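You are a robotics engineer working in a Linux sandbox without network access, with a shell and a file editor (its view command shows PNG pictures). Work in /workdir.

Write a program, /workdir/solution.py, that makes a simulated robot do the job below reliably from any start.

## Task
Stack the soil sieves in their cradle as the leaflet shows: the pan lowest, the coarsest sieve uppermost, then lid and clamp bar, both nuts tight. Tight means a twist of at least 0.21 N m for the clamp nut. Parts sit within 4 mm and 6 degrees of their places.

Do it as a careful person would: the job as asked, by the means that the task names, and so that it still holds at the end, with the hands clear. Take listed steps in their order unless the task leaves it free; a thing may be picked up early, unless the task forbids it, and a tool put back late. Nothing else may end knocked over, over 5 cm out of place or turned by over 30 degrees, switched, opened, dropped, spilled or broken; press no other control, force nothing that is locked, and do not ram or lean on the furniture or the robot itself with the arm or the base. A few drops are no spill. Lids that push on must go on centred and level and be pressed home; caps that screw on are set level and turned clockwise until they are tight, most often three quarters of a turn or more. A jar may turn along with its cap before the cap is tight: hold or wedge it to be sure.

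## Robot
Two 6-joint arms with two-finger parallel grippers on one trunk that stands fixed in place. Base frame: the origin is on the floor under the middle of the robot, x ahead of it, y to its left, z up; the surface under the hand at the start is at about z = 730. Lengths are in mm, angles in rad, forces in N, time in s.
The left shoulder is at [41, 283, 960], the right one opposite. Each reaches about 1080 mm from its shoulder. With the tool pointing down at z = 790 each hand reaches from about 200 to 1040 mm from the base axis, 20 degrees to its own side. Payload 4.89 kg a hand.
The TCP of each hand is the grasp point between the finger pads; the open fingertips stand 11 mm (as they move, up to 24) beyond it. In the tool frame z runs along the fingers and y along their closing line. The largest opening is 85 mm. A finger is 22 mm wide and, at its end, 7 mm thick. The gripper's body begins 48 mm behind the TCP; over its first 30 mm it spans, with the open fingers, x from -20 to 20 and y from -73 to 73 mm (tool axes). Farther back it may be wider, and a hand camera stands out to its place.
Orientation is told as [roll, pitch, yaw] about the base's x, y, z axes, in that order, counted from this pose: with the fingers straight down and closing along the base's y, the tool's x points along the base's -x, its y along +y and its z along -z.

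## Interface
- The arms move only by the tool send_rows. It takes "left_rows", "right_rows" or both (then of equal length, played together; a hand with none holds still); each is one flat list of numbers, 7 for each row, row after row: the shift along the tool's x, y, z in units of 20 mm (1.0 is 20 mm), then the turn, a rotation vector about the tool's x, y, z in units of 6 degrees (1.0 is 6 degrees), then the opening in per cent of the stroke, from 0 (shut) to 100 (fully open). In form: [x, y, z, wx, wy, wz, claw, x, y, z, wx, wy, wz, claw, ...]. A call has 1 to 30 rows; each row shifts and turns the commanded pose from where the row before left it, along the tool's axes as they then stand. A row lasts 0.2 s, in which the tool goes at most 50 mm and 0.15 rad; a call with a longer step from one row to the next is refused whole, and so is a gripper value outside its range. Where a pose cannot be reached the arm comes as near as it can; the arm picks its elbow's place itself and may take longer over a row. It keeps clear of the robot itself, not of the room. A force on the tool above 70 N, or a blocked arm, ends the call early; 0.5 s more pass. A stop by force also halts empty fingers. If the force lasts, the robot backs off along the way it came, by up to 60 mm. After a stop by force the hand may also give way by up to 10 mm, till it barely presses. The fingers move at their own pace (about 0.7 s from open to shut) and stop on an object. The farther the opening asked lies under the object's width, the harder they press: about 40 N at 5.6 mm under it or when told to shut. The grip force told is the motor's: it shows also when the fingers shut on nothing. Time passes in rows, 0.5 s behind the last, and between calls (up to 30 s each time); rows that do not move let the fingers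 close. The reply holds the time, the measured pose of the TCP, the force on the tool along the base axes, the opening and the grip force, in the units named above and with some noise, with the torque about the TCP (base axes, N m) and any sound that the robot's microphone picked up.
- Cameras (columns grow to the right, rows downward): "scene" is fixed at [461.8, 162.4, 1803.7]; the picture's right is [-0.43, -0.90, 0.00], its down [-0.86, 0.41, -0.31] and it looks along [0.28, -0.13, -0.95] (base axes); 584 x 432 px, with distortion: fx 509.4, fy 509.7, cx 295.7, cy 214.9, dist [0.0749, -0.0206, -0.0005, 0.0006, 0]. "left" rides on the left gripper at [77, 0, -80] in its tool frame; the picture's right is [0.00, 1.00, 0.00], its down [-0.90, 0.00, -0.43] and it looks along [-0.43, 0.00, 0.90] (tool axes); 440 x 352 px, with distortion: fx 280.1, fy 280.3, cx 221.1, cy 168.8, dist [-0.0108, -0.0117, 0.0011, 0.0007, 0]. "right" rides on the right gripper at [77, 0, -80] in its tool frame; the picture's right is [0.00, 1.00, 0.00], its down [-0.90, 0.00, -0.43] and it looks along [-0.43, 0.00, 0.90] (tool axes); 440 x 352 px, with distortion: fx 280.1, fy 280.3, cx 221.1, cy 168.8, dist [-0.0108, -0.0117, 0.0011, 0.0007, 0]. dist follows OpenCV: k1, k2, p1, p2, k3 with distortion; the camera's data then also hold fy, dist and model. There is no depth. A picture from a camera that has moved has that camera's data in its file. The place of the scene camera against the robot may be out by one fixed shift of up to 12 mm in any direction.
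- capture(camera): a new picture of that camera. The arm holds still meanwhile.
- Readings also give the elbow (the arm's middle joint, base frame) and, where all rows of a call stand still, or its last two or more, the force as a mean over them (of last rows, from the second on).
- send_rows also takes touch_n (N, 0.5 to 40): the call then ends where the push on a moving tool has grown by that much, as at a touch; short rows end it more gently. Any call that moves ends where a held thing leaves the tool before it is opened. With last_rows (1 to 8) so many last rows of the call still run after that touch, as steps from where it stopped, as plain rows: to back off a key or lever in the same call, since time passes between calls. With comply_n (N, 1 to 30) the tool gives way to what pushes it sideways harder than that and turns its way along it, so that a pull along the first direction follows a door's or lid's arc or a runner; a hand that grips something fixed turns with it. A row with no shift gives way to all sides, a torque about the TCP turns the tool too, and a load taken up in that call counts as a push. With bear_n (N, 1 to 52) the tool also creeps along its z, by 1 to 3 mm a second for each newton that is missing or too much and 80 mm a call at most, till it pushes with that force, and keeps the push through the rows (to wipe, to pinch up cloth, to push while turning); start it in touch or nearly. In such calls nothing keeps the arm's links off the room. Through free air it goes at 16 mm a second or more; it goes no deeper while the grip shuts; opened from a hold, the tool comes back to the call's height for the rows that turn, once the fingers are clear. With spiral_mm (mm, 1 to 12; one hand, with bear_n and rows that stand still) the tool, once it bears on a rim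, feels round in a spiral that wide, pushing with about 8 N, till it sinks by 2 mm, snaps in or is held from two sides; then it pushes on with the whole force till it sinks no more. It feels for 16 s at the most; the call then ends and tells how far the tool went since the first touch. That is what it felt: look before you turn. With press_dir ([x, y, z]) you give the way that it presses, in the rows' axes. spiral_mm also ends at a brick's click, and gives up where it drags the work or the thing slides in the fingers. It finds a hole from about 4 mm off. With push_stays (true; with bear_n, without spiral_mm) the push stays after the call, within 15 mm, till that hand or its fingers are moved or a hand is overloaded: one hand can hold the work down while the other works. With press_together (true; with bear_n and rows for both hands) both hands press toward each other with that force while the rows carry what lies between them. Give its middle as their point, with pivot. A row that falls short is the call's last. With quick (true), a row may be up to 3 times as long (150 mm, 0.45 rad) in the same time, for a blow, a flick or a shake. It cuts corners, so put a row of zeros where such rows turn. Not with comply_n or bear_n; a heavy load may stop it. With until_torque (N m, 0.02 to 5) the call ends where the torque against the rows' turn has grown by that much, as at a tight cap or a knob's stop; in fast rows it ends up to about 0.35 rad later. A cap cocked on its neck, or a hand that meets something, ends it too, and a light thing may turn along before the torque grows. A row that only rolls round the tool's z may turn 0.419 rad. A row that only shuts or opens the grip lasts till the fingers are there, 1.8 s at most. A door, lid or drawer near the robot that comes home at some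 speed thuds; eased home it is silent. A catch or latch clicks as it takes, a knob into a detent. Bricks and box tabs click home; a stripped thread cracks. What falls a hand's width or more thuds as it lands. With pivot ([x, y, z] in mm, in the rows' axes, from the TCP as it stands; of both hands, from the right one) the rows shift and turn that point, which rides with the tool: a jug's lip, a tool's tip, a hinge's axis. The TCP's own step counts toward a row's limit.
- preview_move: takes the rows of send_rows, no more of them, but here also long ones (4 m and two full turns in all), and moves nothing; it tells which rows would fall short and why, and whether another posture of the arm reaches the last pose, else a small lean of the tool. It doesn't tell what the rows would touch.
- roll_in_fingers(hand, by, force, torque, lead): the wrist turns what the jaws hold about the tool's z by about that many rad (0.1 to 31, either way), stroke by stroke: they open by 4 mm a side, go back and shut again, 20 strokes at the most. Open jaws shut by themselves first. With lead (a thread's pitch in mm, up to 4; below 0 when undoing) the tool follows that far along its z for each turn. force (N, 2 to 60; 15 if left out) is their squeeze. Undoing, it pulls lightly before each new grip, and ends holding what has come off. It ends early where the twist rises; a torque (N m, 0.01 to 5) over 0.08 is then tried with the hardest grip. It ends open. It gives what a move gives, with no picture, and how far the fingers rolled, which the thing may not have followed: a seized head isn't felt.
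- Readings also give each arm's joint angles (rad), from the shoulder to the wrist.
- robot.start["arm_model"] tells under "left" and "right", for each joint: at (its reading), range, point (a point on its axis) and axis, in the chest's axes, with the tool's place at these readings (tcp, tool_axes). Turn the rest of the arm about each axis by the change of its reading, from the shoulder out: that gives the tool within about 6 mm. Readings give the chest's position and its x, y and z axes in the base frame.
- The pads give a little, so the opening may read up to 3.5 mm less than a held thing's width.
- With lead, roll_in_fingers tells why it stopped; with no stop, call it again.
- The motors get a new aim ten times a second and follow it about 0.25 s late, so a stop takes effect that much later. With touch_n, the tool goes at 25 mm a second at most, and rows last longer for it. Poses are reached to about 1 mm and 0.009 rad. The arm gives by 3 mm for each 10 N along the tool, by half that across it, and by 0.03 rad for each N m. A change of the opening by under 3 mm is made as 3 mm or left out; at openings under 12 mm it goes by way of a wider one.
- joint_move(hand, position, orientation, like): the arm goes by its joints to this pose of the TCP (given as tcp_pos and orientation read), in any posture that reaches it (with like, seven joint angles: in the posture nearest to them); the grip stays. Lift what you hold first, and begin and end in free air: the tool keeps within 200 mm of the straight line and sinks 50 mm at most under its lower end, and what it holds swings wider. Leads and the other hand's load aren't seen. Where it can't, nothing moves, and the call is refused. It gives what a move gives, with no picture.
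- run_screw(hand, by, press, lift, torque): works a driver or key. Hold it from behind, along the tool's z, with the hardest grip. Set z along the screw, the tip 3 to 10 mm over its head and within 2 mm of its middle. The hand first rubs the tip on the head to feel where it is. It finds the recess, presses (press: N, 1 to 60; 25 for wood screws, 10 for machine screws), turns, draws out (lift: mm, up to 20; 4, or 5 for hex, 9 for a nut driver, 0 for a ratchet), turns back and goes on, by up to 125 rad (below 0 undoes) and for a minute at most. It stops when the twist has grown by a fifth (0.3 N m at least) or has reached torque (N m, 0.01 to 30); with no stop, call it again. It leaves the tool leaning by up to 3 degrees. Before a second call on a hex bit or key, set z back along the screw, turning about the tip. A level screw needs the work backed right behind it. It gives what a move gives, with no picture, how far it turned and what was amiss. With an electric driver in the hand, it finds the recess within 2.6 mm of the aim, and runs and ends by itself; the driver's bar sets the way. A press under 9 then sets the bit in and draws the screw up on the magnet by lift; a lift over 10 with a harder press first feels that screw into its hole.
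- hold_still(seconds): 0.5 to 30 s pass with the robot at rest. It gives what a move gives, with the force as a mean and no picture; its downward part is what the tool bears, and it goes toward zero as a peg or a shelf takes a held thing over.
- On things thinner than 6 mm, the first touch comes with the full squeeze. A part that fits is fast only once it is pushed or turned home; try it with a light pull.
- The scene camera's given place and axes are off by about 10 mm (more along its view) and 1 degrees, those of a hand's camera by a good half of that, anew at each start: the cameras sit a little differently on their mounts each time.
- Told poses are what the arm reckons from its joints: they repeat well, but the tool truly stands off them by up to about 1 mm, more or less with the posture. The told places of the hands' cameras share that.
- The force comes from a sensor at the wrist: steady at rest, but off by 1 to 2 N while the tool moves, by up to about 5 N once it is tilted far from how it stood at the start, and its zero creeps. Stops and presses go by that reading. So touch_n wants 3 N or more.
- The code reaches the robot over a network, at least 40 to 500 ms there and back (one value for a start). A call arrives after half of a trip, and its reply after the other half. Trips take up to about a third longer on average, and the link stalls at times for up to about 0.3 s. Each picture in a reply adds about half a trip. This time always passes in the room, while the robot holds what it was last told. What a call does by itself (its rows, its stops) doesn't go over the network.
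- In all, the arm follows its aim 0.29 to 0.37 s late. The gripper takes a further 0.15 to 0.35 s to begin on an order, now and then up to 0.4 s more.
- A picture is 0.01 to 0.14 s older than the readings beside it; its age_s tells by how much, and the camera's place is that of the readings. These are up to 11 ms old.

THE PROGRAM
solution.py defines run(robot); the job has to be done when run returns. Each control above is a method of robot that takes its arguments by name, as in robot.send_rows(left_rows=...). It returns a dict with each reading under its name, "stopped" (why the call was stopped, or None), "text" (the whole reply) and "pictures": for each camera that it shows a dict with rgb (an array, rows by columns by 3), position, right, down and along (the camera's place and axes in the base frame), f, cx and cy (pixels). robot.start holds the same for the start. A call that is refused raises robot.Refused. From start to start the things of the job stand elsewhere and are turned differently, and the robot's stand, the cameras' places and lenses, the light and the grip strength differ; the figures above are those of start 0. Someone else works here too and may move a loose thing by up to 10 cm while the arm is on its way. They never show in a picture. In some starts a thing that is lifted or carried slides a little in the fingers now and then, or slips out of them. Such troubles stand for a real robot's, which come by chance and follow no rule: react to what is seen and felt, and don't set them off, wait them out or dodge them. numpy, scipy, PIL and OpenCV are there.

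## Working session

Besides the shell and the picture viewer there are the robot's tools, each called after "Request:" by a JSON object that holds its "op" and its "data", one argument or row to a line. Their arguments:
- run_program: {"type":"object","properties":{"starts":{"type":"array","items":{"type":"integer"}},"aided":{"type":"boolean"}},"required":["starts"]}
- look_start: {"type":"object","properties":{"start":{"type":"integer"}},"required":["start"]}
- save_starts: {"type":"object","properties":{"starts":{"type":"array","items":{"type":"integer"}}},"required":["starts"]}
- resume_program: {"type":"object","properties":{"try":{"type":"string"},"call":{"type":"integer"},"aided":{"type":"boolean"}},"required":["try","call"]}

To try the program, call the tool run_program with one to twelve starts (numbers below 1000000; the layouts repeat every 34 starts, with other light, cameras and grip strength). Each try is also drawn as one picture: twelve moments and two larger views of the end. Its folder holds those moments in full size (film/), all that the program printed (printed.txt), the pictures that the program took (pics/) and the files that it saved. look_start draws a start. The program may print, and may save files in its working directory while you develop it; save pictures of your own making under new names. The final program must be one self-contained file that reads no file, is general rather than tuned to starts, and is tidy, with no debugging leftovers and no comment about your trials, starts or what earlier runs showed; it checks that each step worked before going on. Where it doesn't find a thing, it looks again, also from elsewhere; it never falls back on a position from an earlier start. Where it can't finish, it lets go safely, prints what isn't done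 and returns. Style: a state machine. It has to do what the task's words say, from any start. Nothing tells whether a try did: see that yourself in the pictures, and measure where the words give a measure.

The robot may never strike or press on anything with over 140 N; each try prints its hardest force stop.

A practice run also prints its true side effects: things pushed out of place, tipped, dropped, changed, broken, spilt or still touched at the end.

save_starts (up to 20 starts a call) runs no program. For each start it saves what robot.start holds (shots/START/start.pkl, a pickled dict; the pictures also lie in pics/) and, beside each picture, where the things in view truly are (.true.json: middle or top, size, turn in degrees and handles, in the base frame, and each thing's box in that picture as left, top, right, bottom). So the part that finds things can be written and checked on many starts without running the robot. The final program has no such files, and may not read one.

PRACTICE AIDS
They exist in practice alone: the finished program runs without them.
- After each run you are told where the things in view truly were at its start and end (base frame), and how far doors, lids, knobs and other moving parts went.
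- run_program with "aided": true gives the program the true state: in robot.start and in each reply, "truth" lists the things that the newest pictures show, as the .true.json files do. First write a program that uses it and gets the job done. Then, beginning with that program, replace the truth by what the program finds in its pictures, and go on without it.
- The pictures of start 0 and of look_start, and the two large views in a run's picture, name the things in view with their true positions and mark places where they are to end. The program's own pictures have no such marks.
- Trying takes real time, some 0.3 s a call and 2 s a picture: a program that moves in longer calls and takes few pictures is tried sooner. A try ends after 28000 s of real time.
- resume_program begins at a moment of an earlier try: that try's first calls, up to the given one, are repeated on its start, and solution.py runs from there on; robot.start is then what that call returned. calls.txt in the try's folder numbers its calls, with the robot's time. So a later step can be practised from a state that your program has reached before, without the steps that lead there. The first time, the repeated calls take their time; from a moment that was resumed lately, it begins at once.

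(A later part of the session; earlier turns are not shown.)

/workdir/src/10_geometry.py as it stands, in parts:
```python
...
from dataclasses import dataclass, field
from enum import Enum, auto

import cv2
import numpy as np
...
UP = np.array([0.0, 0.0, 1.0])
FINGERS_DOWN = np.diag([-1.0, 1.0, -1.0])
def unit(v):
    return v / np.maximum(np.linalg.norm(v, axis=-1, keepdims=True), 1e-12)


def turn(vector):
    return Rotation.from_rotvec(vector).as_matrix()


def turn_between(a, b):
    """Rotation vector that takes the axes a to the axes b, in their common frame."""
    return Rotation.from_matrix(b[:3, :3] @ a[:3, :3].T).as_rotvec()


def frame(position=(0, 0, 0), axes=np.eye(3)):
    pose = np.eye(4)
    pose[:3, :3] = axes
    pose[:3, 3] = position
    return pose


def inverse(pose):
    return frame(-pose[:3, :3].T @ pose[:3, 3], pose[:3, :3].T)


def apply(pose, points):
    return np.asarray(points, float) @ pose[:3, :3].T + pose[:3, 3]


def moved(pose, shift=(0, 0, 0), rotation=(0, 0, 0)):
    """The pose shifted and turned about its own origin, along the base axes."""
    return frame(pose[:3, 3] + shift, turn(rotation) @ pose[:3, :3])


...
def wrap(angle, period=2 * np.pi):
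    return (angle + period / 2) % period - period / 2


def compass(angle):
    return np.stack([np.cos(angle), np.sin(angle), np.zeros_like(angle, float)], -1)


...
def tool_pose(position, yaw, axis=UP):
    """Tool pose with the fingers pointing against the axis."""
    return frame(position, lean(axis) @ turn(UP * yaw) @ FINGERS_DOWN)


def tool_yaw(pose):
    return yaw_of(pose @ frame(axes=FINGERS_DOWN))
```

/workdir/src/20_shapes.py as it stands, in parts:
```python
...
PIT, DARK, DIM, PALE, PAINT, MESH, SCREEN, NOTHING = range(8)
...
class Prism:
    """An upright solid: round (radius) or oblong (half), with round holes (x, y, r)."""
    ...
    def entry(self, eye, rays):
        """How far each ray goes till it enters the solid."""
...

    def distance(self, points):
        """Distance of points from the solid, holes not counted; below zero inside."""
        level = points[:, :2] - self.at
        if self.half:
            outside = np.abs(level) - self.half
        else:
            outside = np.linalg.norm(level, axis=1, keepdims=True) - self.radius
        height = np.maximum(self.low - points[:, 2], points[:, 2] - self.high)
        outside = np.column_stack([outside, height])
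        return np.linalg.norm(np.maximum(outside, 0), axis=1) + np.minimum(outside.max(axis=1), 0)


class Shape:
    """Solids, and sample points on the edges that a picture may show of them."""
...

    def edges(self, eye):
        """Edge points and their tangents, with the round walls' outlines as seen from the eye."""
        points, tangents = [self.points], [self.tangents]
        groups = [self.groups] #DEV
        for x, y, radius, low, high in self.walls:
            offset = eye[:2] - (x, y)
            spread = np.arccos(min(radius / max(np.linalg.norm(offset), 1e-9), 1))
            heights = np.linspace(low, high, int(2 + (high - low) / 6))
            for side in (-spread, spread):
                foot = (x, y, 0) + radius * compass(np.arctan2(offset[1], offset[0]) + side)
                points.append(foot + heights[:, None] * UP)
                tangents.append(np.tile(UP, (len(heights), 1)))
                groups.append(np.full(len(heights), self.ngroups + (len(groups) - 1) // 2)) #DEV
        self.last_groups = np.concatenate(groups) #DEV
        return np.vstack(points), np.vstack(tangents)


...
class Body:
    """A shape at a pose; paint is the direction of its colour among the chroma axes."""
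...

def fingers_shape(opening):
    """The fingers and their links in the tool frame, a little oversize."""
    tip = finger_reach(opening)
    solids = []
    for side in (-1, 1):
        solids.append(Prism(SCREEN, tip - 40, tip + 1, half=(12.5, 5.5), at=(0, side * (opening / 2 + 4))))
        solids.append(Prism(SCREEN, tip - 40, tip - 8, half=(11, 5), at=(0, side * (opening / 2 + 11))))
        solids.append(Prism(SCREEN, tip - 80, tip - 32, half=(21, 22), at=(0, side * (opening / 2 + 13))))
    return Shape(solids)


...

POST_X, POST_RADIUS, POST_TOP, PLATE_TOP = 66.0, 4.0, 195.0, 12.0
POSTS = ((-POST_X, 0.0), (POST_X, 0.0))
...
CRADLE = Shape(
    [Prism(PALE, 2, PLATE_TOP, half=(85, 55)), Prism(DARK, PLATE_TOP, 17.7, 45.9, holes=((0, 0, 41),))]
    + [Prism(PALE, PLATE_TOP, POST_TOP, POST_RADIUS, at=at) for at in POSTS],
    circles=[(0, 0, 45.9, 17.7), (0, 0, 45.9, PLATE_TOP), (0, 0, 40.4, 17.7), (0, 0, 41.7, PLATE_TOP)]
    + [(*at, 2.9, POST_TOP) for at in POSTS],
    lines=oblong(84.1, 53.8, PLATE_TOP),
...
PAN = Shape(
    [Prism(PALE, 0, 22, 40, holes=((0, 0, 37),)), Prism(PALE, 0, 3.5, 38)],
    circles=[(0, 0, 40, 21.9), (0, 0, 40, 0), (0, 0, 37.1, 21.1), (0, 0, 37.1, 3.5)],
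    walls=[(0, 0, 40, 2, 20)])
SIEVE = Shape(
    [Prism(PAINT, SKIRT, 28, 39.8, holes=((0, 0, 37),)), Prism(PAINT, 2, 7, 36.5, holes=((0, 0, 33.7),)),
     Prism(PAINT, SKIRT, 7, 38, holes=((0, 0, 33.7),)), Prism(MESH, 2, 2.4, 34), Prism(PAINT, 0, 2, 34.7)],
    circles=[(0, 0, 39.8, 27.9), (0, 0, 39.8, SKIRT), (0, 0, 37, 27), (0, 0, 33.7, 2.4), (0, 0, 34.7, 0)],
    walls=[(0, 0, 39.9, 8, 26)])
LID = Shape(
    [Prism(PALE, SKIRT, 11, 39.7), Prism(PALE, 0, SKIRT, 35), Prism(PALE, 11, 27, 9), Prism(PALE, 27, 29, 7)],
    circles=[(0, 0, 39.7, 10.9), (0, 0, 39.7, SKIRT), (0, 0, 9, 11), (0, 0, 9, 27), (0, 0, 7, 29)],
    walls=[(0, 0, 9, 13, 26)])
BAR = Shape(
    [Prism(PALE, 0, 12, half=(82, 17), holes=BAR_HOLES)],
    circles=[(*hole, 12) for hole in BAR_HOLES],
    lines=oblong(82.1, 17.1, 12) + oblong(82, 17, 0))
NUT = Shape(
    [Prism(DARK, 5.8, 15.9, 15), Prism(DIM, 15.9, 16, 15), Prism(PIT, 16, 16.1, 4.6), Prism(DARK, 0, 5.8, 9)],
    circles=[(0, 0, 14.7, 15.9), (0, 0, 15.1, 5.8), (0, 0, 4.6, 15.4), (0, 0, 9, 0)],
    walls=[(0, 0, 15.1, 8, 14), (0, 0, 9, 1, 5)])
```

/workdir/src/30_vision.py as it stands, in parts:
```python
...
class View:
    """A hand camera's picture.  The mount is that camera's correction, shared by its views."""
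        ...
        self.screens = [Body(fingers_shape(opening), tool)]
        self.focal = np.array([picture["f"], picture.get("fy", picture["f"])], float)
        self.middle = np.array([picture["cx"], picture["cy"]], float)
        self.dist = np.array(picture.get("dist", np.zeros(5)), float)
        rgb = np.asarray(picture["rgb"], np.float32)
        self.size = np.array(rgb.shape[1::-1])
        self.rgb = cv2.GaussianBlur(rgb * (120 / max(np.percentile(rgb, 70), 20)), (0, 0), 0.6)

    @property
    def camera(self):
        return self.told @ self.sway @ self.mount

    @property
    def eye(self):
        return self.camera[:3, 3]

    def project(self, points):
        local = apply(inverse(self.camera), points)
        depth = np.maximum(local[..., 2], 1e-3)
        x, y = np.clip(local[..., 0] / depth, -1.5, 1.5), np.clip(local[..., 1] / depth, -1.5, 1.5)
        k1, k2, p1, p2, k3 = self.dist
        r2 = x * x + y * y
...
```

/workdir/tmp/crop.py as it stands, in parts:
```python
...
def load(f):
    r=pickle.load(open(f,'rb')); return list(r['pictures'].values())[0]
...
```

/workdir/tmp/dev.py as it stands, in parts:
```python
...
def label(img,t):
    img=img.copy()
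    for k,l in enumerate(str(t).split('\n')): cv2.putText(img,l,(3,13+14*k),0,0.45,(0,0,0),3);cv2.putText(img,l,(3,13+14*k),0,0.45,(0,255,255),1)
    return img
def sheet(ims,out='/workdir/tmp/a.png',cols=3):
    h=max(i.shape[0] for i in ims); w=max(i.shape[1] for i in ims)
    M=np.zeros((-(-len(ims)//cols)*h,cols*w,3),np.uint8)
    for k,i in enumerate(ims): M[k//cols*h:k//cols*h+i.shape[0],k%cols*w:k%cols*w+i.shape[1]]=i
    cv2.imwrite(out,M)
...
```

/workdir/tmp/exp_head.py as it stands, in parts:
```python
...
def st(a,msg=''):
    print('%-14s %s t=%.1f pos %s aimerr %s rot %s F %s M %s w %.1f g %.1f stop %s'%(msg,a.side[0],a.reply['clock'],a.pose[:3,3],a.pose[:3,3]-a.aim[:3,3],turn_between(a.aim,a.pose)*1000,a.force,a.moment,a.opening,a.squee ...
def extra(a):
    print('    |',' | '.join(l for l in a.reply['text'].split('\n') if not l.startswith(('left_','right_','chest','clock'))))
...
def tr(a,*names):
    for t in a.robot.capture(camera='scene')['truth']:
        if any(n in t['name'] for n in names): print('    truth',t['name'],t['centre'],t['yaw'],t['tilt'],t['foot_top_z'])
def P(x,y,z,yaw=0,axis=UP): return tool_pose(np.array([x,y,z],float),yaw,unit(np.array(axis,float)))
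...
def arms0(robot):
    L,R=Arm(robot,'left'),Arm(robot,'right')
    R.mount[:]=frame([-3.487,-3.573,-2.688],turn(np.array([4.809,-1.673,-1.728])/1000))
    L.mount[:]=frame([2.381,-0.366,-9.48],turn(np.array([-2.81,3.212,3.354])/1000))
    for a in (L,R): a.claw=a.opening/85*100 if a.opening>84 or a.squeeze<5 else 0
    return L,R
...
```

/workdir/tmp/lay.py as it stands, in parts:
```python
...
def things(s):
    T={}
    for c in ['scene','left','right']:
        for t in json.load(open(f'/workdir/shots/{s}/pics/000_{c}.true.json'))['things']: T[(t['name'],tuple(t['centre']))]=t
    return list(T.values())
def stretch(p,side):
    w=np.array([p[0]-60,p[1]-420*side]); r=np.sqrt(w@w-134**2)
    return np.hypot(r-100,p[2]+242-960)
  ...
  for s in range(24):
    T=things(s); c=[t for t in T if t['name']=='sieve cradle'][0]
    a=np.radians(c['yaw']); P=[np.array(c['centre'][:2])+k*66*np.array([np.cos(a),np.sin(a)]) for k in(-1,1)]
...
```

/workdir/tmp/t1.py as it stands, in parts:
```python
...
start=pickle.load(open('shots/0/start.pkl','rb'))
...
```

View /workdir/tmp/a.png

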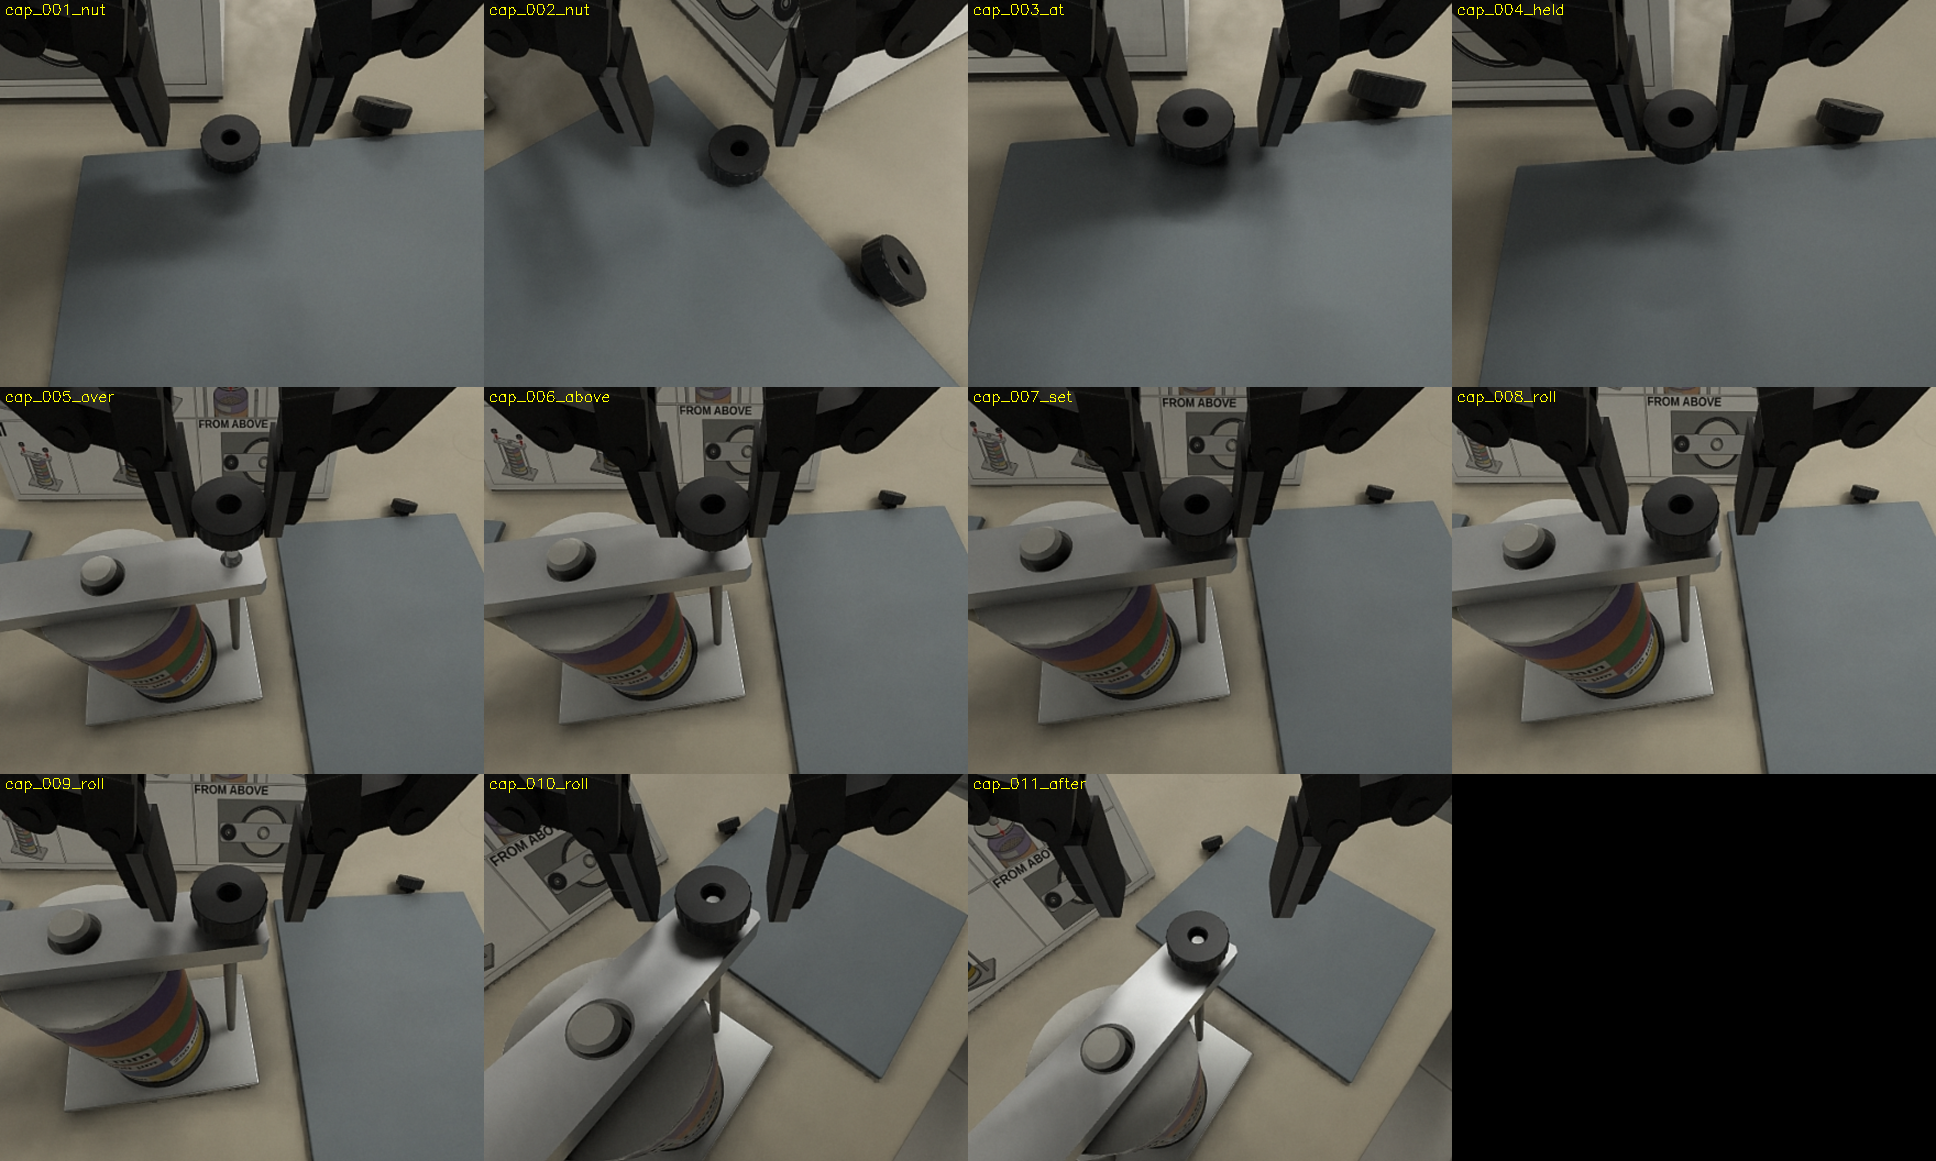

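```bash
cd /workdir; ls runs/010_start0 runs/010_start0/pics | head -50; cat runs/010_start0/pics/$(ls runs/010_start0/pics | grep right.json | head -1); df -h . | tail -1; cat tmp/t1.py tmp/e2.py; python3 -c "
import pickle
s=pickle.load(open('shots/0/start.pkl','rb')); print(s['arm_model']['right']); print(s.keys()); print({k:v for k,v in s['pictures']['right'].items() if k!='rgb'})"
```

```text
runs/010_start0:
calls.txt
cap_001_nut.pkl
cap_002_nut.pkl
cap_003_at.pkl
cap_004_held.pkl
cap_005_over.pkl
cap_006_above.pkl
cap_007_set.pkl
cap_008_roll.pkl
cap_009_roll.pkl
cap_010_roll.pkl
cap_011_after.pkl
film
film.png
pics
printed.txt
solution.py

runs/010_start0/pics:
277_right.json
277_right.png
278_right.json
278_right.png
280_right.json
280_right.png
281_right.json
281_right.png
286_right.json
286_right.png
290_right.json
290_right.png
291_right.json
291_right.png
293_right.json
293_right.png
300_right.json
300_right.png
302_right.json
302_right.png
303_scene.json
303_scene.png
307_right.json
307_right.png
308_scene.json
308_scene.png
311_right.json
311_right.png
312_scene.json
312_scene.png
{"position": [853.2, -238.5, 879.4], "right": [-0.0002, 1.0, -0.0008], "down": [0.9024, 0.0005, 0.431], "along": [0.431, -0.0006, -0.9024], "f": 280.1, "cx": 221.1, "cy": 168.8, "fy": 280.3, "dist": [-0.0108, -0.0117, 0.0011, 0.0007, 0], "model": "radial", "age_s": 0.036}/dev/vda        252G  1.6G   80G   2% /
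exec(open('/workdir/tmp/dev.py').read())
start=pickle.load(open('shots/0/start.pkl','rb'))
mounts={'left':np.eye(4),'right':np.eye(4)}
def V(*pats): return [oldview(f,mounts,start) for p in pats for f in sorted(glob.glob('runs/'+p+'.pkl'))]
vr=V('004_start0/cap_*_cr','004_start0/cap_*_post'); vl=V('005_start0/cap_*_cr')
def cradle(ri=41,ro=46,rz=17.5,pz=12,px=66,pr=3.8,hx=84.5,hy=54.5,rz2=13.5,top=195,tr=3.3,rt=43):
    return Shape([Prism(PALE,2,pz,half=(hx,hy)),Prism(DARK,pz,rz,ro,holes=((0,0,rt),)),Prism(DARK,pz,rz2,ro,holes=((0,0,ri),))]+[Prism(PALE,pz,top,pr,at=(s*px,0)) for s in(-1,1)],
      circles=[(0,0,ri,rz2),(0,0,ro,rz),(0,0,ri,pz),(0,0,rt,rz),(0,0,ro,pz)]+[(s*px,0,tr,top) for s in(-1,1)],lines=oblong(hx,hy,pz),walls=[(s*px,0,pr,20,165) for s in(-1,1)])
p=frame((777,-43,730),turn(UP*np.radians(-81)))
sets=[]
for vs in (vr,vl):
    b=fit(Body(cradle(),p),vs,(3,3,.1,1e-4,1e-4,.03),reaches=(14,10,8,6,4,3,2,2),calibrate=True)
    print(show(b.pose),b.match); sets.append([b.pose,vs,(3,3,.01,1e-4,1e-4,.03),None])
P=dict(ri=41,ro=46,rz=17.5,rz2=13.5,pz=12,px=66,pr=3.8,hx=84.5,hy=54.5,top=195,tr=3.3,rt=43)
for it in range(2):
    P=shape_fit(cradle,P,dict(ri=2,ro=2,rz=2,rz2=2,pz=2,px=2,pr=1,hx=1,hy=1,top=.01,tr=1,rt=1),sets,mounts=[mounts['right'],mounts['left']],reaches=(3,3,2,2))
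sheet([draw(v,[Body(cradle(**P),s[0])],2,crop=False) for s in sets for v in (s[1][0],s[1][-2])],'tmp/b.png',cols=2)
pickle.dump(mounts,open('tmp/mounts0.pkl','wb'))
def run(robot):
    L,R=Arm(robot,'left'),Arm(robot,'right')
    t=[t for t in robot.start['truth'] if 'cradle' in t['name']][0]
    c=np.array(t['centre']); u=compass(np.radians(np.array(t['yaw'])))
    post=min((c+k*66*u for k in(-1,1)),key=lambda p:p[0]); post[2]=730+52
    A,B=(L,R) if post[1]>0 else (R,L)
    B.go(P(500,420*(1 if B is L else -1),1050))
    th=np.radians(48); ax=np.array([-np.sin(th),0,np.cos(th)])
    g=tool_pose(post-ax*-14,0,ax)
    A.grip(50)
    A.go(moved(g,(-90,0,200)),moved(g,(-90,0,40))); st(A); snap(A,'post')
    A.go(g,pace=8,touch_n=5); st(A,'at'); snap(A,'post')
    A.grip(0); st(A,'shut'); snap(A,'post')
    for k in range(7):
        A.go(moved(A.aim,(-20,0,0)),pace=4); st(A,'drag'); tr(A,'cradle')
    A.grip(50); st(A,'open')
    A.go(moved(A.aim,(-70,0,40))); st(A)
    A.go(moved(A.aim,(-30,0,150))); st(A)
    tr(A,'cradle')
{'at': [0.06859, 0.18221, 0.0, 1.5612, 1.74323, 1.57027, 0.06807], 'range': [[-2.96706, 2.96706], [-1.65806, 1.95477], [0.0, 0.0], [0.03491, 2.86234], [-1.15192, 4.76475], [-2.96706, 2.96706], [-3.05433, 3.05433]], 'point': [[60.0, -420.0, 0.0], [50.5, -282.3, 0.0], [50.5, -282.3, 0.0], [136.4, -407.7, 418.0], [521.6, -381.3, 350.6], [512.9, -254.6, 350.6], [612.7, -247.7, 250.6]], 'axis': [[0.0, 0.0, 1.0], [-0.0685, 0.9976, 0.0], [0.0, 0.0, 0.0], [-0.0685, 0.9976, 0.0], [0.0685, -0.9976, 0.0], [-0.9976, -0.0685, 0.0003], [-0.0003, 0.0005, -1.0]], 'slides': [False, False, False, False, False, False, False], 'tcp': [612.6, -247.6, 108.6], 'tool_axes': [[-1.0, -0.0006, 0.0003], [-0.0006, 1.0, 0.0005], [-0.0003, 0.0005, -1.0]]}
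dict_keys(['stopped', 'text', 'clock', 'left_tcp_pos', 'left_orientation', 'left_ft_force', 'left_moment', 'left_grip_width', 'left_grasp_force', 'left_joint angles', 'left_elbow', 'right_tcp_pos', 'right_orientation', 'right_ft_force', 'right_moment', 'right_grip_width', 'right_grasp_force', 'right_joint angles', 'right_elbow', 'chest position', 'chest axes', 'pictures', 'arm_model'])
{'position': array([ 536.1, -248.5, 1148.6]), 'right': array([-4.e-04,  1.e+00,  4.e-04]), 'down': array([9.029e-01, 1.000e-04, 4.298e-01]), 'along': array([ 4.298e-01,  5.000e-04, -9.029e-01]), 'f': 280.1, 'cx': 221.1, 'cy': 168.8, 'fy': 280.3, 'dist': array([-0.0108, -0.0117,  0.0011,  0.0007,  0.    ]), 'model': 'radial', 'age_s': 0.033}
```

```bash
cd /workdir && python3 - <<'E'
s=open('src/20_shapes.py').read()
s=s.replace('''POST_X, POST_RADIUS''','''PALM = Shape([Prism(SCREEN, -80, -48, half=(21, 74)), Prism(SCREEN, -200, -58, 45),
              Prism(SCREEN, -112, -60, half=(33, 22), at=(70, 0)),
              Prism(SCREEN, -125, -74, half=(17, 20), at=(-47, 0))])

POST_X, POST_RADIUS''',1)
s=s.replace('''    def edges(self, eye):''','''    @cached_property
    def skin(self):
        """Points all over the solids' rims and walls, for keeping clear of them."""
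        points = []
        for solid in self.solids:
            if solid.half:
                x, y = (np.linspace(-h, h, int(2 + h / 4)) for h in solid.half)
                rim = np.array([(a, b, 0) for a in x for b in y if a in (x[0], x[-1]) or b in (y[0], y[-1])])
            else:
                rim = solid.radius * compass(np.linspace(0, 2 * np.pi, int(4 + 0.8 * solid.radius), endpoint=False))
            heights = np.linspace(solid.high, solid.low, int(1.7 + (solid.high - solid.low) / 12))
            points += [rim + (*solid.at, z) for z in heights]
        return np.vstack(points)

    def edges(self, eye):''',1)
s=s.replace('''    def distance(self, points):
        local = apply''','''    @property
    def skin(self):
        return apply(self.pose, self.shape.skin)

    def distance(self, points):
        local = apply''',1)
s=s.replace('def fingers_shape(opening):','@lru_cache(maxsize=None)\ndef fingers_shape(opening):',1)
open('src/20_shapes.py','w').write(s)
s=open('src/10_geometry.py').read()
s=s.replace('from enum import Enum, auto\n','from enum import Enum, auto\nfrom functools import cached_property, lru_cache\n')
open('src/10_geometry.py','w').write(s)
E
cat > src/50_arm.py <<'E'


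# -------------------------------------------------------------------- arms

STROKE = 85.0
WRIST_RADIUS = 55.0
MOST_TWIST = np.radians(160)


class Arm:
    """One arm: its readings, its reach, and moves between poses in the base frame."""

    def __init__(self, robot, side):
        self.robot, self.side = robot, side
        self.outward = 1 if side == "left" else -1
        self.mount = np.eye(4)
        self.claw = 100.0
        self.read(robot.start)
        self.aim = self.pose
        self.eye = apply(inverse(self.pose), robot.start["pictures"][side]["position"])
        self.measure(robot.start)

    def measure(self, start):
        """Take the lengths of the links from the arm's model."""
        model = start["arm_model"][self.side]
        chest = frame(start["chest position"], np.array(start["chest axes"]).T)
        base, _, _, elbow, wrist, bend, flange = apply(chest, model["point"])
        hinge, along = np.array(model["axis"][1]), np.array(model["tool_axes"][2])
        centre = flange + along * ((bend - flange) @ along)
        upper = elbow - base
        self.base = base
        self.hand_length = float(np.linalg.norm(centre - apply(chest, model["tcp"])))
        self.offset = float((centre - base) @ hinge)
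        self.link = float((centre - wrist) @ unit(np.cross(along, hinge)))
        self.full_stretch = float(np.linalg.norm(upper - hinge * (upper @ hinge)) + np.linalg.norm(wrist - elbow))

    def read(self, reply):
        position, angles, self.force, self.moment, self.opening = (
            np.array(reply[f"{self.side}_{name}"], float)[()]
            for name in ("tcp_pos", "orientation", "ft_force", "moment", "grip_width"))
        self.pose = frame(position, Rotation.from_euler("xyz", angles).as_matrix() @ FINGERS_DOWN)
        self.reply = reply

    # What the arm can reach.

    def heading(self, pose):
        """Compass direction in which the arm stretches to this pose."""
        centre = pose[:3, 3] - pose[:3, 2] * self.hand_length - self.base
        return float(np.arctan2(centre[1], centre[0]) - np.arcsin(self.offset / max(np.hypot(*centre[:2]), 200)))

    def wrist(self, pose):
        """The three joints of the wrist at this pose, from the hand toward the elbow."""
        hinge = compass(np.array(self.heading(pose) + np.pi / 2))
        first = pose[:3, 3] - pose[:3, 2] * self.hand_length
        second = first - self.link * unit(np.cross(pose[:3, 2], hinge))
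        return np.array([first, second, second - hinge * self.offset])

    def slack(self, pose):
        """How much farther than this pose the arm could stretch."""
        return self.full_stretch - float(np.linalg.norm(self.wrist(pose)[2] - self.base))

    def twist(self, pose):
        """The wrist's turn at this pose, zero with the camera toward the shoulder."""
        return wrap(tool_yaw(pose) - self.heading(pose))

    def reaches(self, pose, spare=6.0):
        return self.slack(pose) > spare and abs(self.twist(pose)) < MOST_TWIST

    def drawn_in(self, pose, spare=15.0):
        """The pose, brought toward the shoulder if it is too far out."""
        while self.slack(pose) < spare:
            pose = moved(pose, -5 * compass(np.array(self.heading(pose))))
        return pose

    def viewpoint(self, target, bearing, slant, distance):
        """Tool pose from which the camera, looking along the bearing, sees the target past the fingers."""
        ahead = compass(np.array(bearing))
        tilt = slant - np.radians(15)
        pose = tool_pose(np.zeros(3), bearing, UP * np.cos(tilt) - ahead * np.sin(tilt))
        eye = target + distance * (UP * np.cos(slant) - ahead * np.sin(slant))
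        return moved(pose, eye - apply(pose, self.eye))

    def path(self, start, goal, pace, turn_pace=0.13):
        """Poses on the straight way to the goal; the wrist never turns through its stop."""
        yaws = [self.heading(p) + self.twist(p) for p in (start, goal)]
        swing = np.hypot(np.linalg.norm(goal[:3, 2] - start[:3, 2]), yaws[1] - yaws[0])
        count = int(np.ceil(max(np.linalg.norm(goal[:3, 3] - start[:3, 3]) / pace, swing / turn_pace, 1e-3)))
        return [tool_pose(start[:3, 3] * (1 - s) + goal[:3, 3] * s, yaws[0] * (1 - s) + yaws[1] * s,
                          -unit(start[:3, 2] * (1 - s) + goal[:3, 2] * s))
                for s in np.arange(1, count + 1) / count]

    def through(self, goals, pace, turn_pace=0.13):
        poses = [goals[0]]
        for goal in goals[1:]:
            poses += self.path(poses[-1], goal, pace, turn_pace)
        return poses

    # Moving.  Rows count from the commanded pose, which is kept track of as the aim.

    def play(self, poses, **options):
        """Send the rows that lead through the poses.  True where the call ran to its end."""
        poses, rows = [self.aim, *poses], []
        for before, after in zip(poses, poses[1:]):
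            step = inverse(before) @ after
            rows += [*step[:3, 3] / 20, *turn_between(np.eye(4), step) / np.radians(6), self.claw]
        self.read(self.robot.send_rows(**{f"{self.side}_rows": [float(v) for v in rows]}, **options))
        stopped = bool(self.reply["stopped"])
        self.aim = min(self.through(poses, 0.25, 0.002), key=self.miss) if stopped else poses[-1]
        push = np.linalg.norm(self.force)
        astray = self.miss(self.aim) > 6 + 0.4 * push
        if astray or "is now the measured one" in self.reply["text"]:
            self.aim = self.pose
        elif push < 4 and np.linalg.norm(poses[-1][:3, 3] - poses[0][:3, 3]) > 30:
            self.aim = moved(self.aim, 0.3 * (self.pose - self.aim)[:3, 3], 0.3 * turn_between(self.aim, self.pose))
        return not (stopped or astray)

    def miss(self, pose):
        """How far the tool stands from the pose, its turn included."""
        return np.linalg.norm((self.pose - pose)[:3, 3]) + 40 * np.linalg.norm((self.pose - pose)[:3, :3])

    def go(self, *goals, pace=45.0, **options):
        """Move through the goals in straight lines.  True where the last one was reached."""
        poses = self.through([self.aim, *goals], pace)
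        return all(self.play(poses[k:k + 30], **options) for k in range(1, len(poses), 30))

    def settle(self, goal):
        """Take out what the last move has left between the tool and the goal."""
        for _ in range(2):
            shift, rotation = (goal - self.pose)[:3, 3], turn_between(self.pose, goal)
            if np.linalg.norm(shift[:2]) > 0.6 or np.linalg.norm(rotation) > 0.008:
                self.go(moved(self.aim, shift, rotation))

    def grip(self, opening):
        self.claw = float(np.clip(100 * opening / STROKE, 0, 100))
        self.play([self.aim])
        return self.opening

    def rest(self, seconds=0.5):
        self.read(self.robot.hold_still(seconds=seconds))

    def look(self):
        picture = self.robot.capture(camera=self.side)["pictures"][self.side]
        return View(picture, self.mount, self.pose, self.opening)


class Room:
    """What an arm has to keep clear of: the table and the things on it."""

    def __init__(self, arm, table, bodies, opening=None, load=None):
        self.arm, self.table, self.load = arm, table, load
        self.points = np.vstack([body.skin for body in bodies] + [np.zeros((1, 3))])
        self.solids = [Body(PALM, np.eye(4)), Body(fingers_shape(arm.opening if opening is None else opening), np.eye(4))]
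        self.solids += [load] if load else []
        self.skin = np.vstack([body.skin for body in self.solids])

    def gap(self, pose):
        """The least distance of the hand, its load and the wrist from any thing."""
        joints = self.arm.wrist(pose)
        joints = np.vstack([joints, (joints[1:] + joints[:-1]) / 2])
        gap = np.linalg.norm(self.points[:, None] - joints, axis=2).min() - WRIST_RADIUS
        local = apply(inverse(pose), self.points)
        local = local[(np.linalg.norm(local[:, :2], axis=1) < 150) & (local[:, 2] < 100)]
        return min([gap] + [body.distance(local).min() for body in self.solids if len(local)])

    def height(self, pose):
        """How high above the table the lowest point of the hand and its load is."""
        return float(apply(pose, self.skin)[:, 2].min() - self.table)

    def raised(self, pose, height):
        return self.arm.drawn_in(moved(pose, UP * max(height - self.height(pose), 0)))

    def route(self, goal):
        """Waypoints to the goal: the lowest way that passes well clear of all things."""
        arm, ways = self.arm, []
        wanted = min(18.0, self.gap(arm.aim) - 2, self.gap(goal) - 2)
        for height in (70, 130, POST_TOP + 22, POST_TOP + 60):
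            way = [self.raised(arm.aim, height), self.raised(goal, height), goal]
            gap = min(self.gap(pose) for pose in arm.through([arm.aim, *way], 25, 0.25))
            if gap >= wanted:
                return way
            ways.append((gap, way))
        return max(ways, key=lambda entry: entry[0])[1]
E
cat > tmp/e6.py <<'E'
SH={'pan':(PAN,11),'soil':(SIEVE,14),'lid':(LID,14.5),'bar':(BAR,6),'nut':(NUT,8),'cradle':(CRADLE,97.5)}
def run(robot):
    L,R=Arm(robot,'left'),Arm(robot,'right'); D=[]; T={}
    rng=np.random.default_rng(0)
    def note(tr):
        for t in tr:
            if 'nut' in t['name'] and any('nut' in k and np.linalg.norm(np.subtract(u['centre'],t['centre']))<15 for k,u in T.items()): continue
            k=t['name'] if 'nut' not in t['name'] else 'clamp nut %d'%sum('nut' in k for k in T)
            T.setdefault(k,t)
    note(robot.start['truth'])
    def shot(a,tag):
        r=robot.capture(camera=a.side); note(r['truth'])
        D.append(dict(tag=tag,side=a.side,picture=r['pictures'][a.side],tool=a.pose,opening=a.opening,truth=r['truth']))
    park={a:P(540,470*a.outward,1030) for a in (L,R)}
    for a in (L,R): a.go(park[a])
    for a in (L,R):
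        for x,y,le in ((620,470,0),(620,190,0),(810,190,.2),(810,470,.2)):
            ok=a.go(P(x,y*a.outward,1030,0,(-le,0,1))); shot(a,'survey')
            if not ok: st(a,'SURVEY FAIL')
        a.go(park[a])
    B={}
    for k,t in T.items():
        for n,(sh,h) in SH.items():
            if n in k.split(): B[k]=Body(sh,frame(np.array(t['centre'])-UP*h,turn(UP*np.radians(t['yaw']))))
    print([(t['centre'],t['size'],t['yaw'],t['foot_top_z']) for k,t in T.items() if 'leaf' in k],list(T))
    for a in (L,R):
        room=Room(a,730,B.values()); c=B['sieve cradle'].pose[:3,3]+UP*60+np.r_[rng.normal(0,5,2),0]
        hd=a.heading(tool_pose(c,0))
        for b,s,d in ((-110,18,310),(-55,38,320),(0,18,310),(0,48,330),(55,38,320),(110,18,310)):
            for s2 in (s,s+10,s+20,s+30):
                p=a.viewpoint(c,hd+np.radians(b),np.radians(s2),d)
                if a.reaches(p) and room.gap(p)>25 and p[0,3]<930: break
            else: print('no view',a.side,b); continue
            if not a.go(*room.route(p)): st(a,'CAL FAIL'); extra(a)
            shot(a,'cradle')
        for k,b in B.items():
            if 'cradle' in k or b.pose[1,3]*a.outward<0: continue
            c=np.array(T[k]['centre'])+np.r_[rng.normal(0,4,2),0]; hd=a.heading(tool_pose(c,0))
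            d={NUT:145,BAR:200}.get(b.shape,170); n=0
            for opts in ((-70,-55,-40,-25),(0,10,-10),(70,55,40,25)):
                for bb,s in [(bb,s) for bb in opts for s in (28,38)]:
                    p=a.viewpoint(c,hd+np.radians(bb),np.radians(s),d)
                    if a.reaches(p) and room.gap(p)>25: break
                else: print('no view',k,opts); continue
                if not a.go(*room.route(p)): st(a,'FAIL '+k); extra(a)
                shot(a,k)
        a.go(*room.route(park[a]))
    pickle.dump(dict(views=D,truth=T,start={k:v for k,v in robot.start.items()}),open('data.pkl','wb'))
E
tmp/mk.sh tmp/e6.py; sed -i 's/,a.squeeze,/,a.reply[a.side+"_grasp_force"],/; s/ or a.squeeze<5/ or a.reply[a.side+"_grasp_force"]<5/' tmp/exp_head.py; tmp/mk.sh tmp/e6.py
```

```text
(no output)
```

Request:
{"op": "run_program", "data": {
  "starts": [1,18],
  "aided": true
}}

```text
start 1: the program ran to its end; ended at 199 s after 104 calls; force stops 0; side effects: none; picture: runs/011_start1/film.png
truly, at the start (base frame, mm): sieve cradle middle [860.0, -37.0, 827.0], turned 51.0 degrees; sieve pan middle [838.0, 368.0, 748.0], turned -110.0 degrees; yellow soil sieve middle [678.0, -309.0, 752.0], turned -163.0 degrees; blue soil sieve middle [810.0, 132.0, 752.0], turned -95.0 degrees; red soil sieve middle [850.0, -426.0, 752.0], turned 137.0 degrees; green soil sieve middle [679.0, 278.0, 752.0], turned -147.0 degrees; orange soil sieve middle [829.0, -274.0, 752.0], turned -103.0 degrees; purple soil sieve middle [698.0, 137.0, 752.0], turned 68.0 degrees; sieve lid middle [665.0, -431.0, 752.0], turned -45.0 degrees; clamp bar middle [911.0, 179.0, 750.0], turned -79.0 degrees; clamp nut middle [967.0, -316.0, 741.0], turned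 13.0 degrees; clamp nut middle [951.0, -232.0, 746.0], turned -73.0 degrees; clamp board middle [804.0, -330.0, 734.0], turned -95.0 degrees; sieve board middle [807.0, 244.0, 737.0], turned -94.0 degrees
truly, at the end (base frame, mm): sieve cradle middle [860.0, -37.0, 827.0], turned 51.0 degrees; sieve pan middle [838.0, 368.0, 748.0], turned -110.0 degrees; yellow soil sieve middle [678.0, -309.0, 752.0], turned -163.0 degrees; blue soil sieve middle [810.0, 132.0, 752.0], turned -95.0 degrees; red soil sieve middle [850.0, -426.0, 752.0], turned 137.0 degrees; green soil sieve middle [679.0, 278.0, 752.0], turned -147.0 degrees; orange soil sieve middle [829.0, -274.0, 752.0], turned -103.0 degrees; purple soil sieve middle [698.0, 137.0, 752.0], turned 68.0 degrees; sieve lid middle [665.0, -431.0, 752.0], turned -45.0 degrees; clamp bar middle [911.0, 179.0, 750.0], turned -79.0 degrees; clamp nut middle [967.0, -316.0, 741.0], turned 13.0 degrees; clamp nut middle [951.0, -232.0, 746.0], turned -73.0 degrees; clamp board middle [804.0, -330.0, 734.0], turned -95.0 degrees
[([1086.0, -12.0, 863.0], [420.0, 193.0, 265.0], -90.0, [730.0, 995.0])] ['sieve cradle', 'sieve pan', 'yellow soil sieve', 'blue soil sieve', 'red soil sieve', 'green soil sieve', 'orange soil sieve', 'purple soil sieve', 'sieve lid', 'clamp bar', 'clamp nut 0', 'clamp nut 1', 'clamp board', 'sieve board', 'leaflet']
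no view left -110
no view left 110
no view right -110
no view right 110

start 18: the program ran to its end; ended at 227 s after 104 calls; force stops 0; side effects: none; picture: runs/011_start18/film.png
truly, at the start (base frame, mm): sieve cradle middle [919.0, 45.0, 827.0], turned -116.0 degrees; sieve pan middle [885.0, 349.0, 749.0], turned -89.0 degrees; yellow soil sieve middle [733.0, -179.0, 752.0], turned 24.0 degrees; blue soil sieve middle [898.0, 245.0, 752.0], turned 3.0 degrees; red soil sieve middle [841.0, -377.0, 752.0], turned 179.0 degrees; green soil sieve middle [758.0, 402.0, 752.0], turned -106.0 degrees; orange soil sieve middle [876.0, -208.0, 752.0], turned -97.0 degrees; purple soil sieve middle [746.0, 183.0, 752.0], turned 95.0 degrees; sieve lid middle [693.0, -348.0, 752.0], turned 177.0 degrees; clamp bar middle [975.0, 410.0, 744.0], turned 99.0 degrees; clamp nut middle [948.0, -301.0, 746.0], turned -114.0 degrees; clamp nut middle [934.0, -386.0, 746.0], turned 85.0 degrees; sieve board middle [866.0, 291.0, 737.0], turned -89.0 degrees; clamp board middle [839.0, -273.0, 734.0], turned -89.0 degrees
truly, at the end (base frame, mm): sieve cradle middle [919.0, 45.0, 827.0], turned -116.0 degrees; sieve pan middle [885.0, 349.0, 749.0], turned -89.0 degrees; yellow soil sieve middle [733.0, -179.0, 752.0], turned 24.0 degrees; blue soil sieve middle [898.0, 245.0, 752.0], turned 3.0 degrees; red soil sieve middle [841.0, -377.0, 752.0], turned 179.0 degrees; green soil sieve middle [758.0, 402.0, 752.0], turned -106.0 degrees; orange soil sieve middle [876.0, -208.0, 752.0], turned -97.0 degrees; purple soil sieve middle [746.0, 183.0, 752.0], turned 95.0 degrees; sieve lid middle [693.0, -348.0, 752.0], turned 177.0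 degrees; clamp bar middle [975.0, 410.0, 744.0], turned 99.0 degrees; clamp nut middle [948.0, -301.0, 746.0], turned -114.0 degrees; clamp nut middle [934.0, -386.0, 746.0], turned 85.0 degrees
[([1138.0, -66.0, 863.0], [420.0, 193.0, 265.0], -94.0, [730.0, 995.0])] ['sieve cradle', 'sieve pan', 'yellow soil sieve', 'blue soil sieve', 'red soil sieve', 'green soil sieve', 'orange soil sieve', 'purple soil sieve', 'sieve lid', 'clamp bar', 'clamp nut 0', 'clamp nut 1', 'sieve board', 'clamp board', 'leaflet']
no view left -110
no view left 110
no view right -110
no view right 110
```

```bash
cd /workdir; ls runs runs/011_start1; cat > tmp/ds.py <<'E'
exec(open('/workdir/tmp/dev.py').read())
import os,time
def datasets():
    return {int(f.split('start')[1].split('/')[0]):f for f in sorted(glob.glob('/workdir/runs/01[1-9]_start*/data.pkl'))}
def load(s):
    d=pickle.load(open(datasets()[s],'rb')); d['mounts']={'left':np.eye(4),'right':np.eye(4)}
    f='/workdir/tmp/mounts_%d.pkl'%s
    for v in d['views']: v['view']=View(v['picture'],d['mounts'][v['side']],v['tool'],v['opening'])
    d['V']=lambda tag,side=None:[v['view'] for v in d['views'] if v['tag']==tag and side in(None,v['side'])]
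    return d
def pic(v,sc=1): 
    return cv2.resize(cv2.rotate(np.clip(v.rgb[:,:,::-1]*1.2,0,255).astype(np.uint8),cv2.ROTATE_180),None,fx=sc,fy=sc)
E
python3 - <<'E'
exec(open('/workdir/tmp/ds.py').read())
d=load(1)
sheet([label(pic(v['view']),v['tag']+' '+v['side']) for v in d['views'][:20]],cols=4)
E
```

```text
runs:
003_start0
004_start0
005_start0
006_start0
007_start14
008_start0
009_start0
010_start0
011_start1
011_start18

runs/011_start1:
calls.txt
data.pkl
film
film.png
pics
printed.txt
solution.py
```

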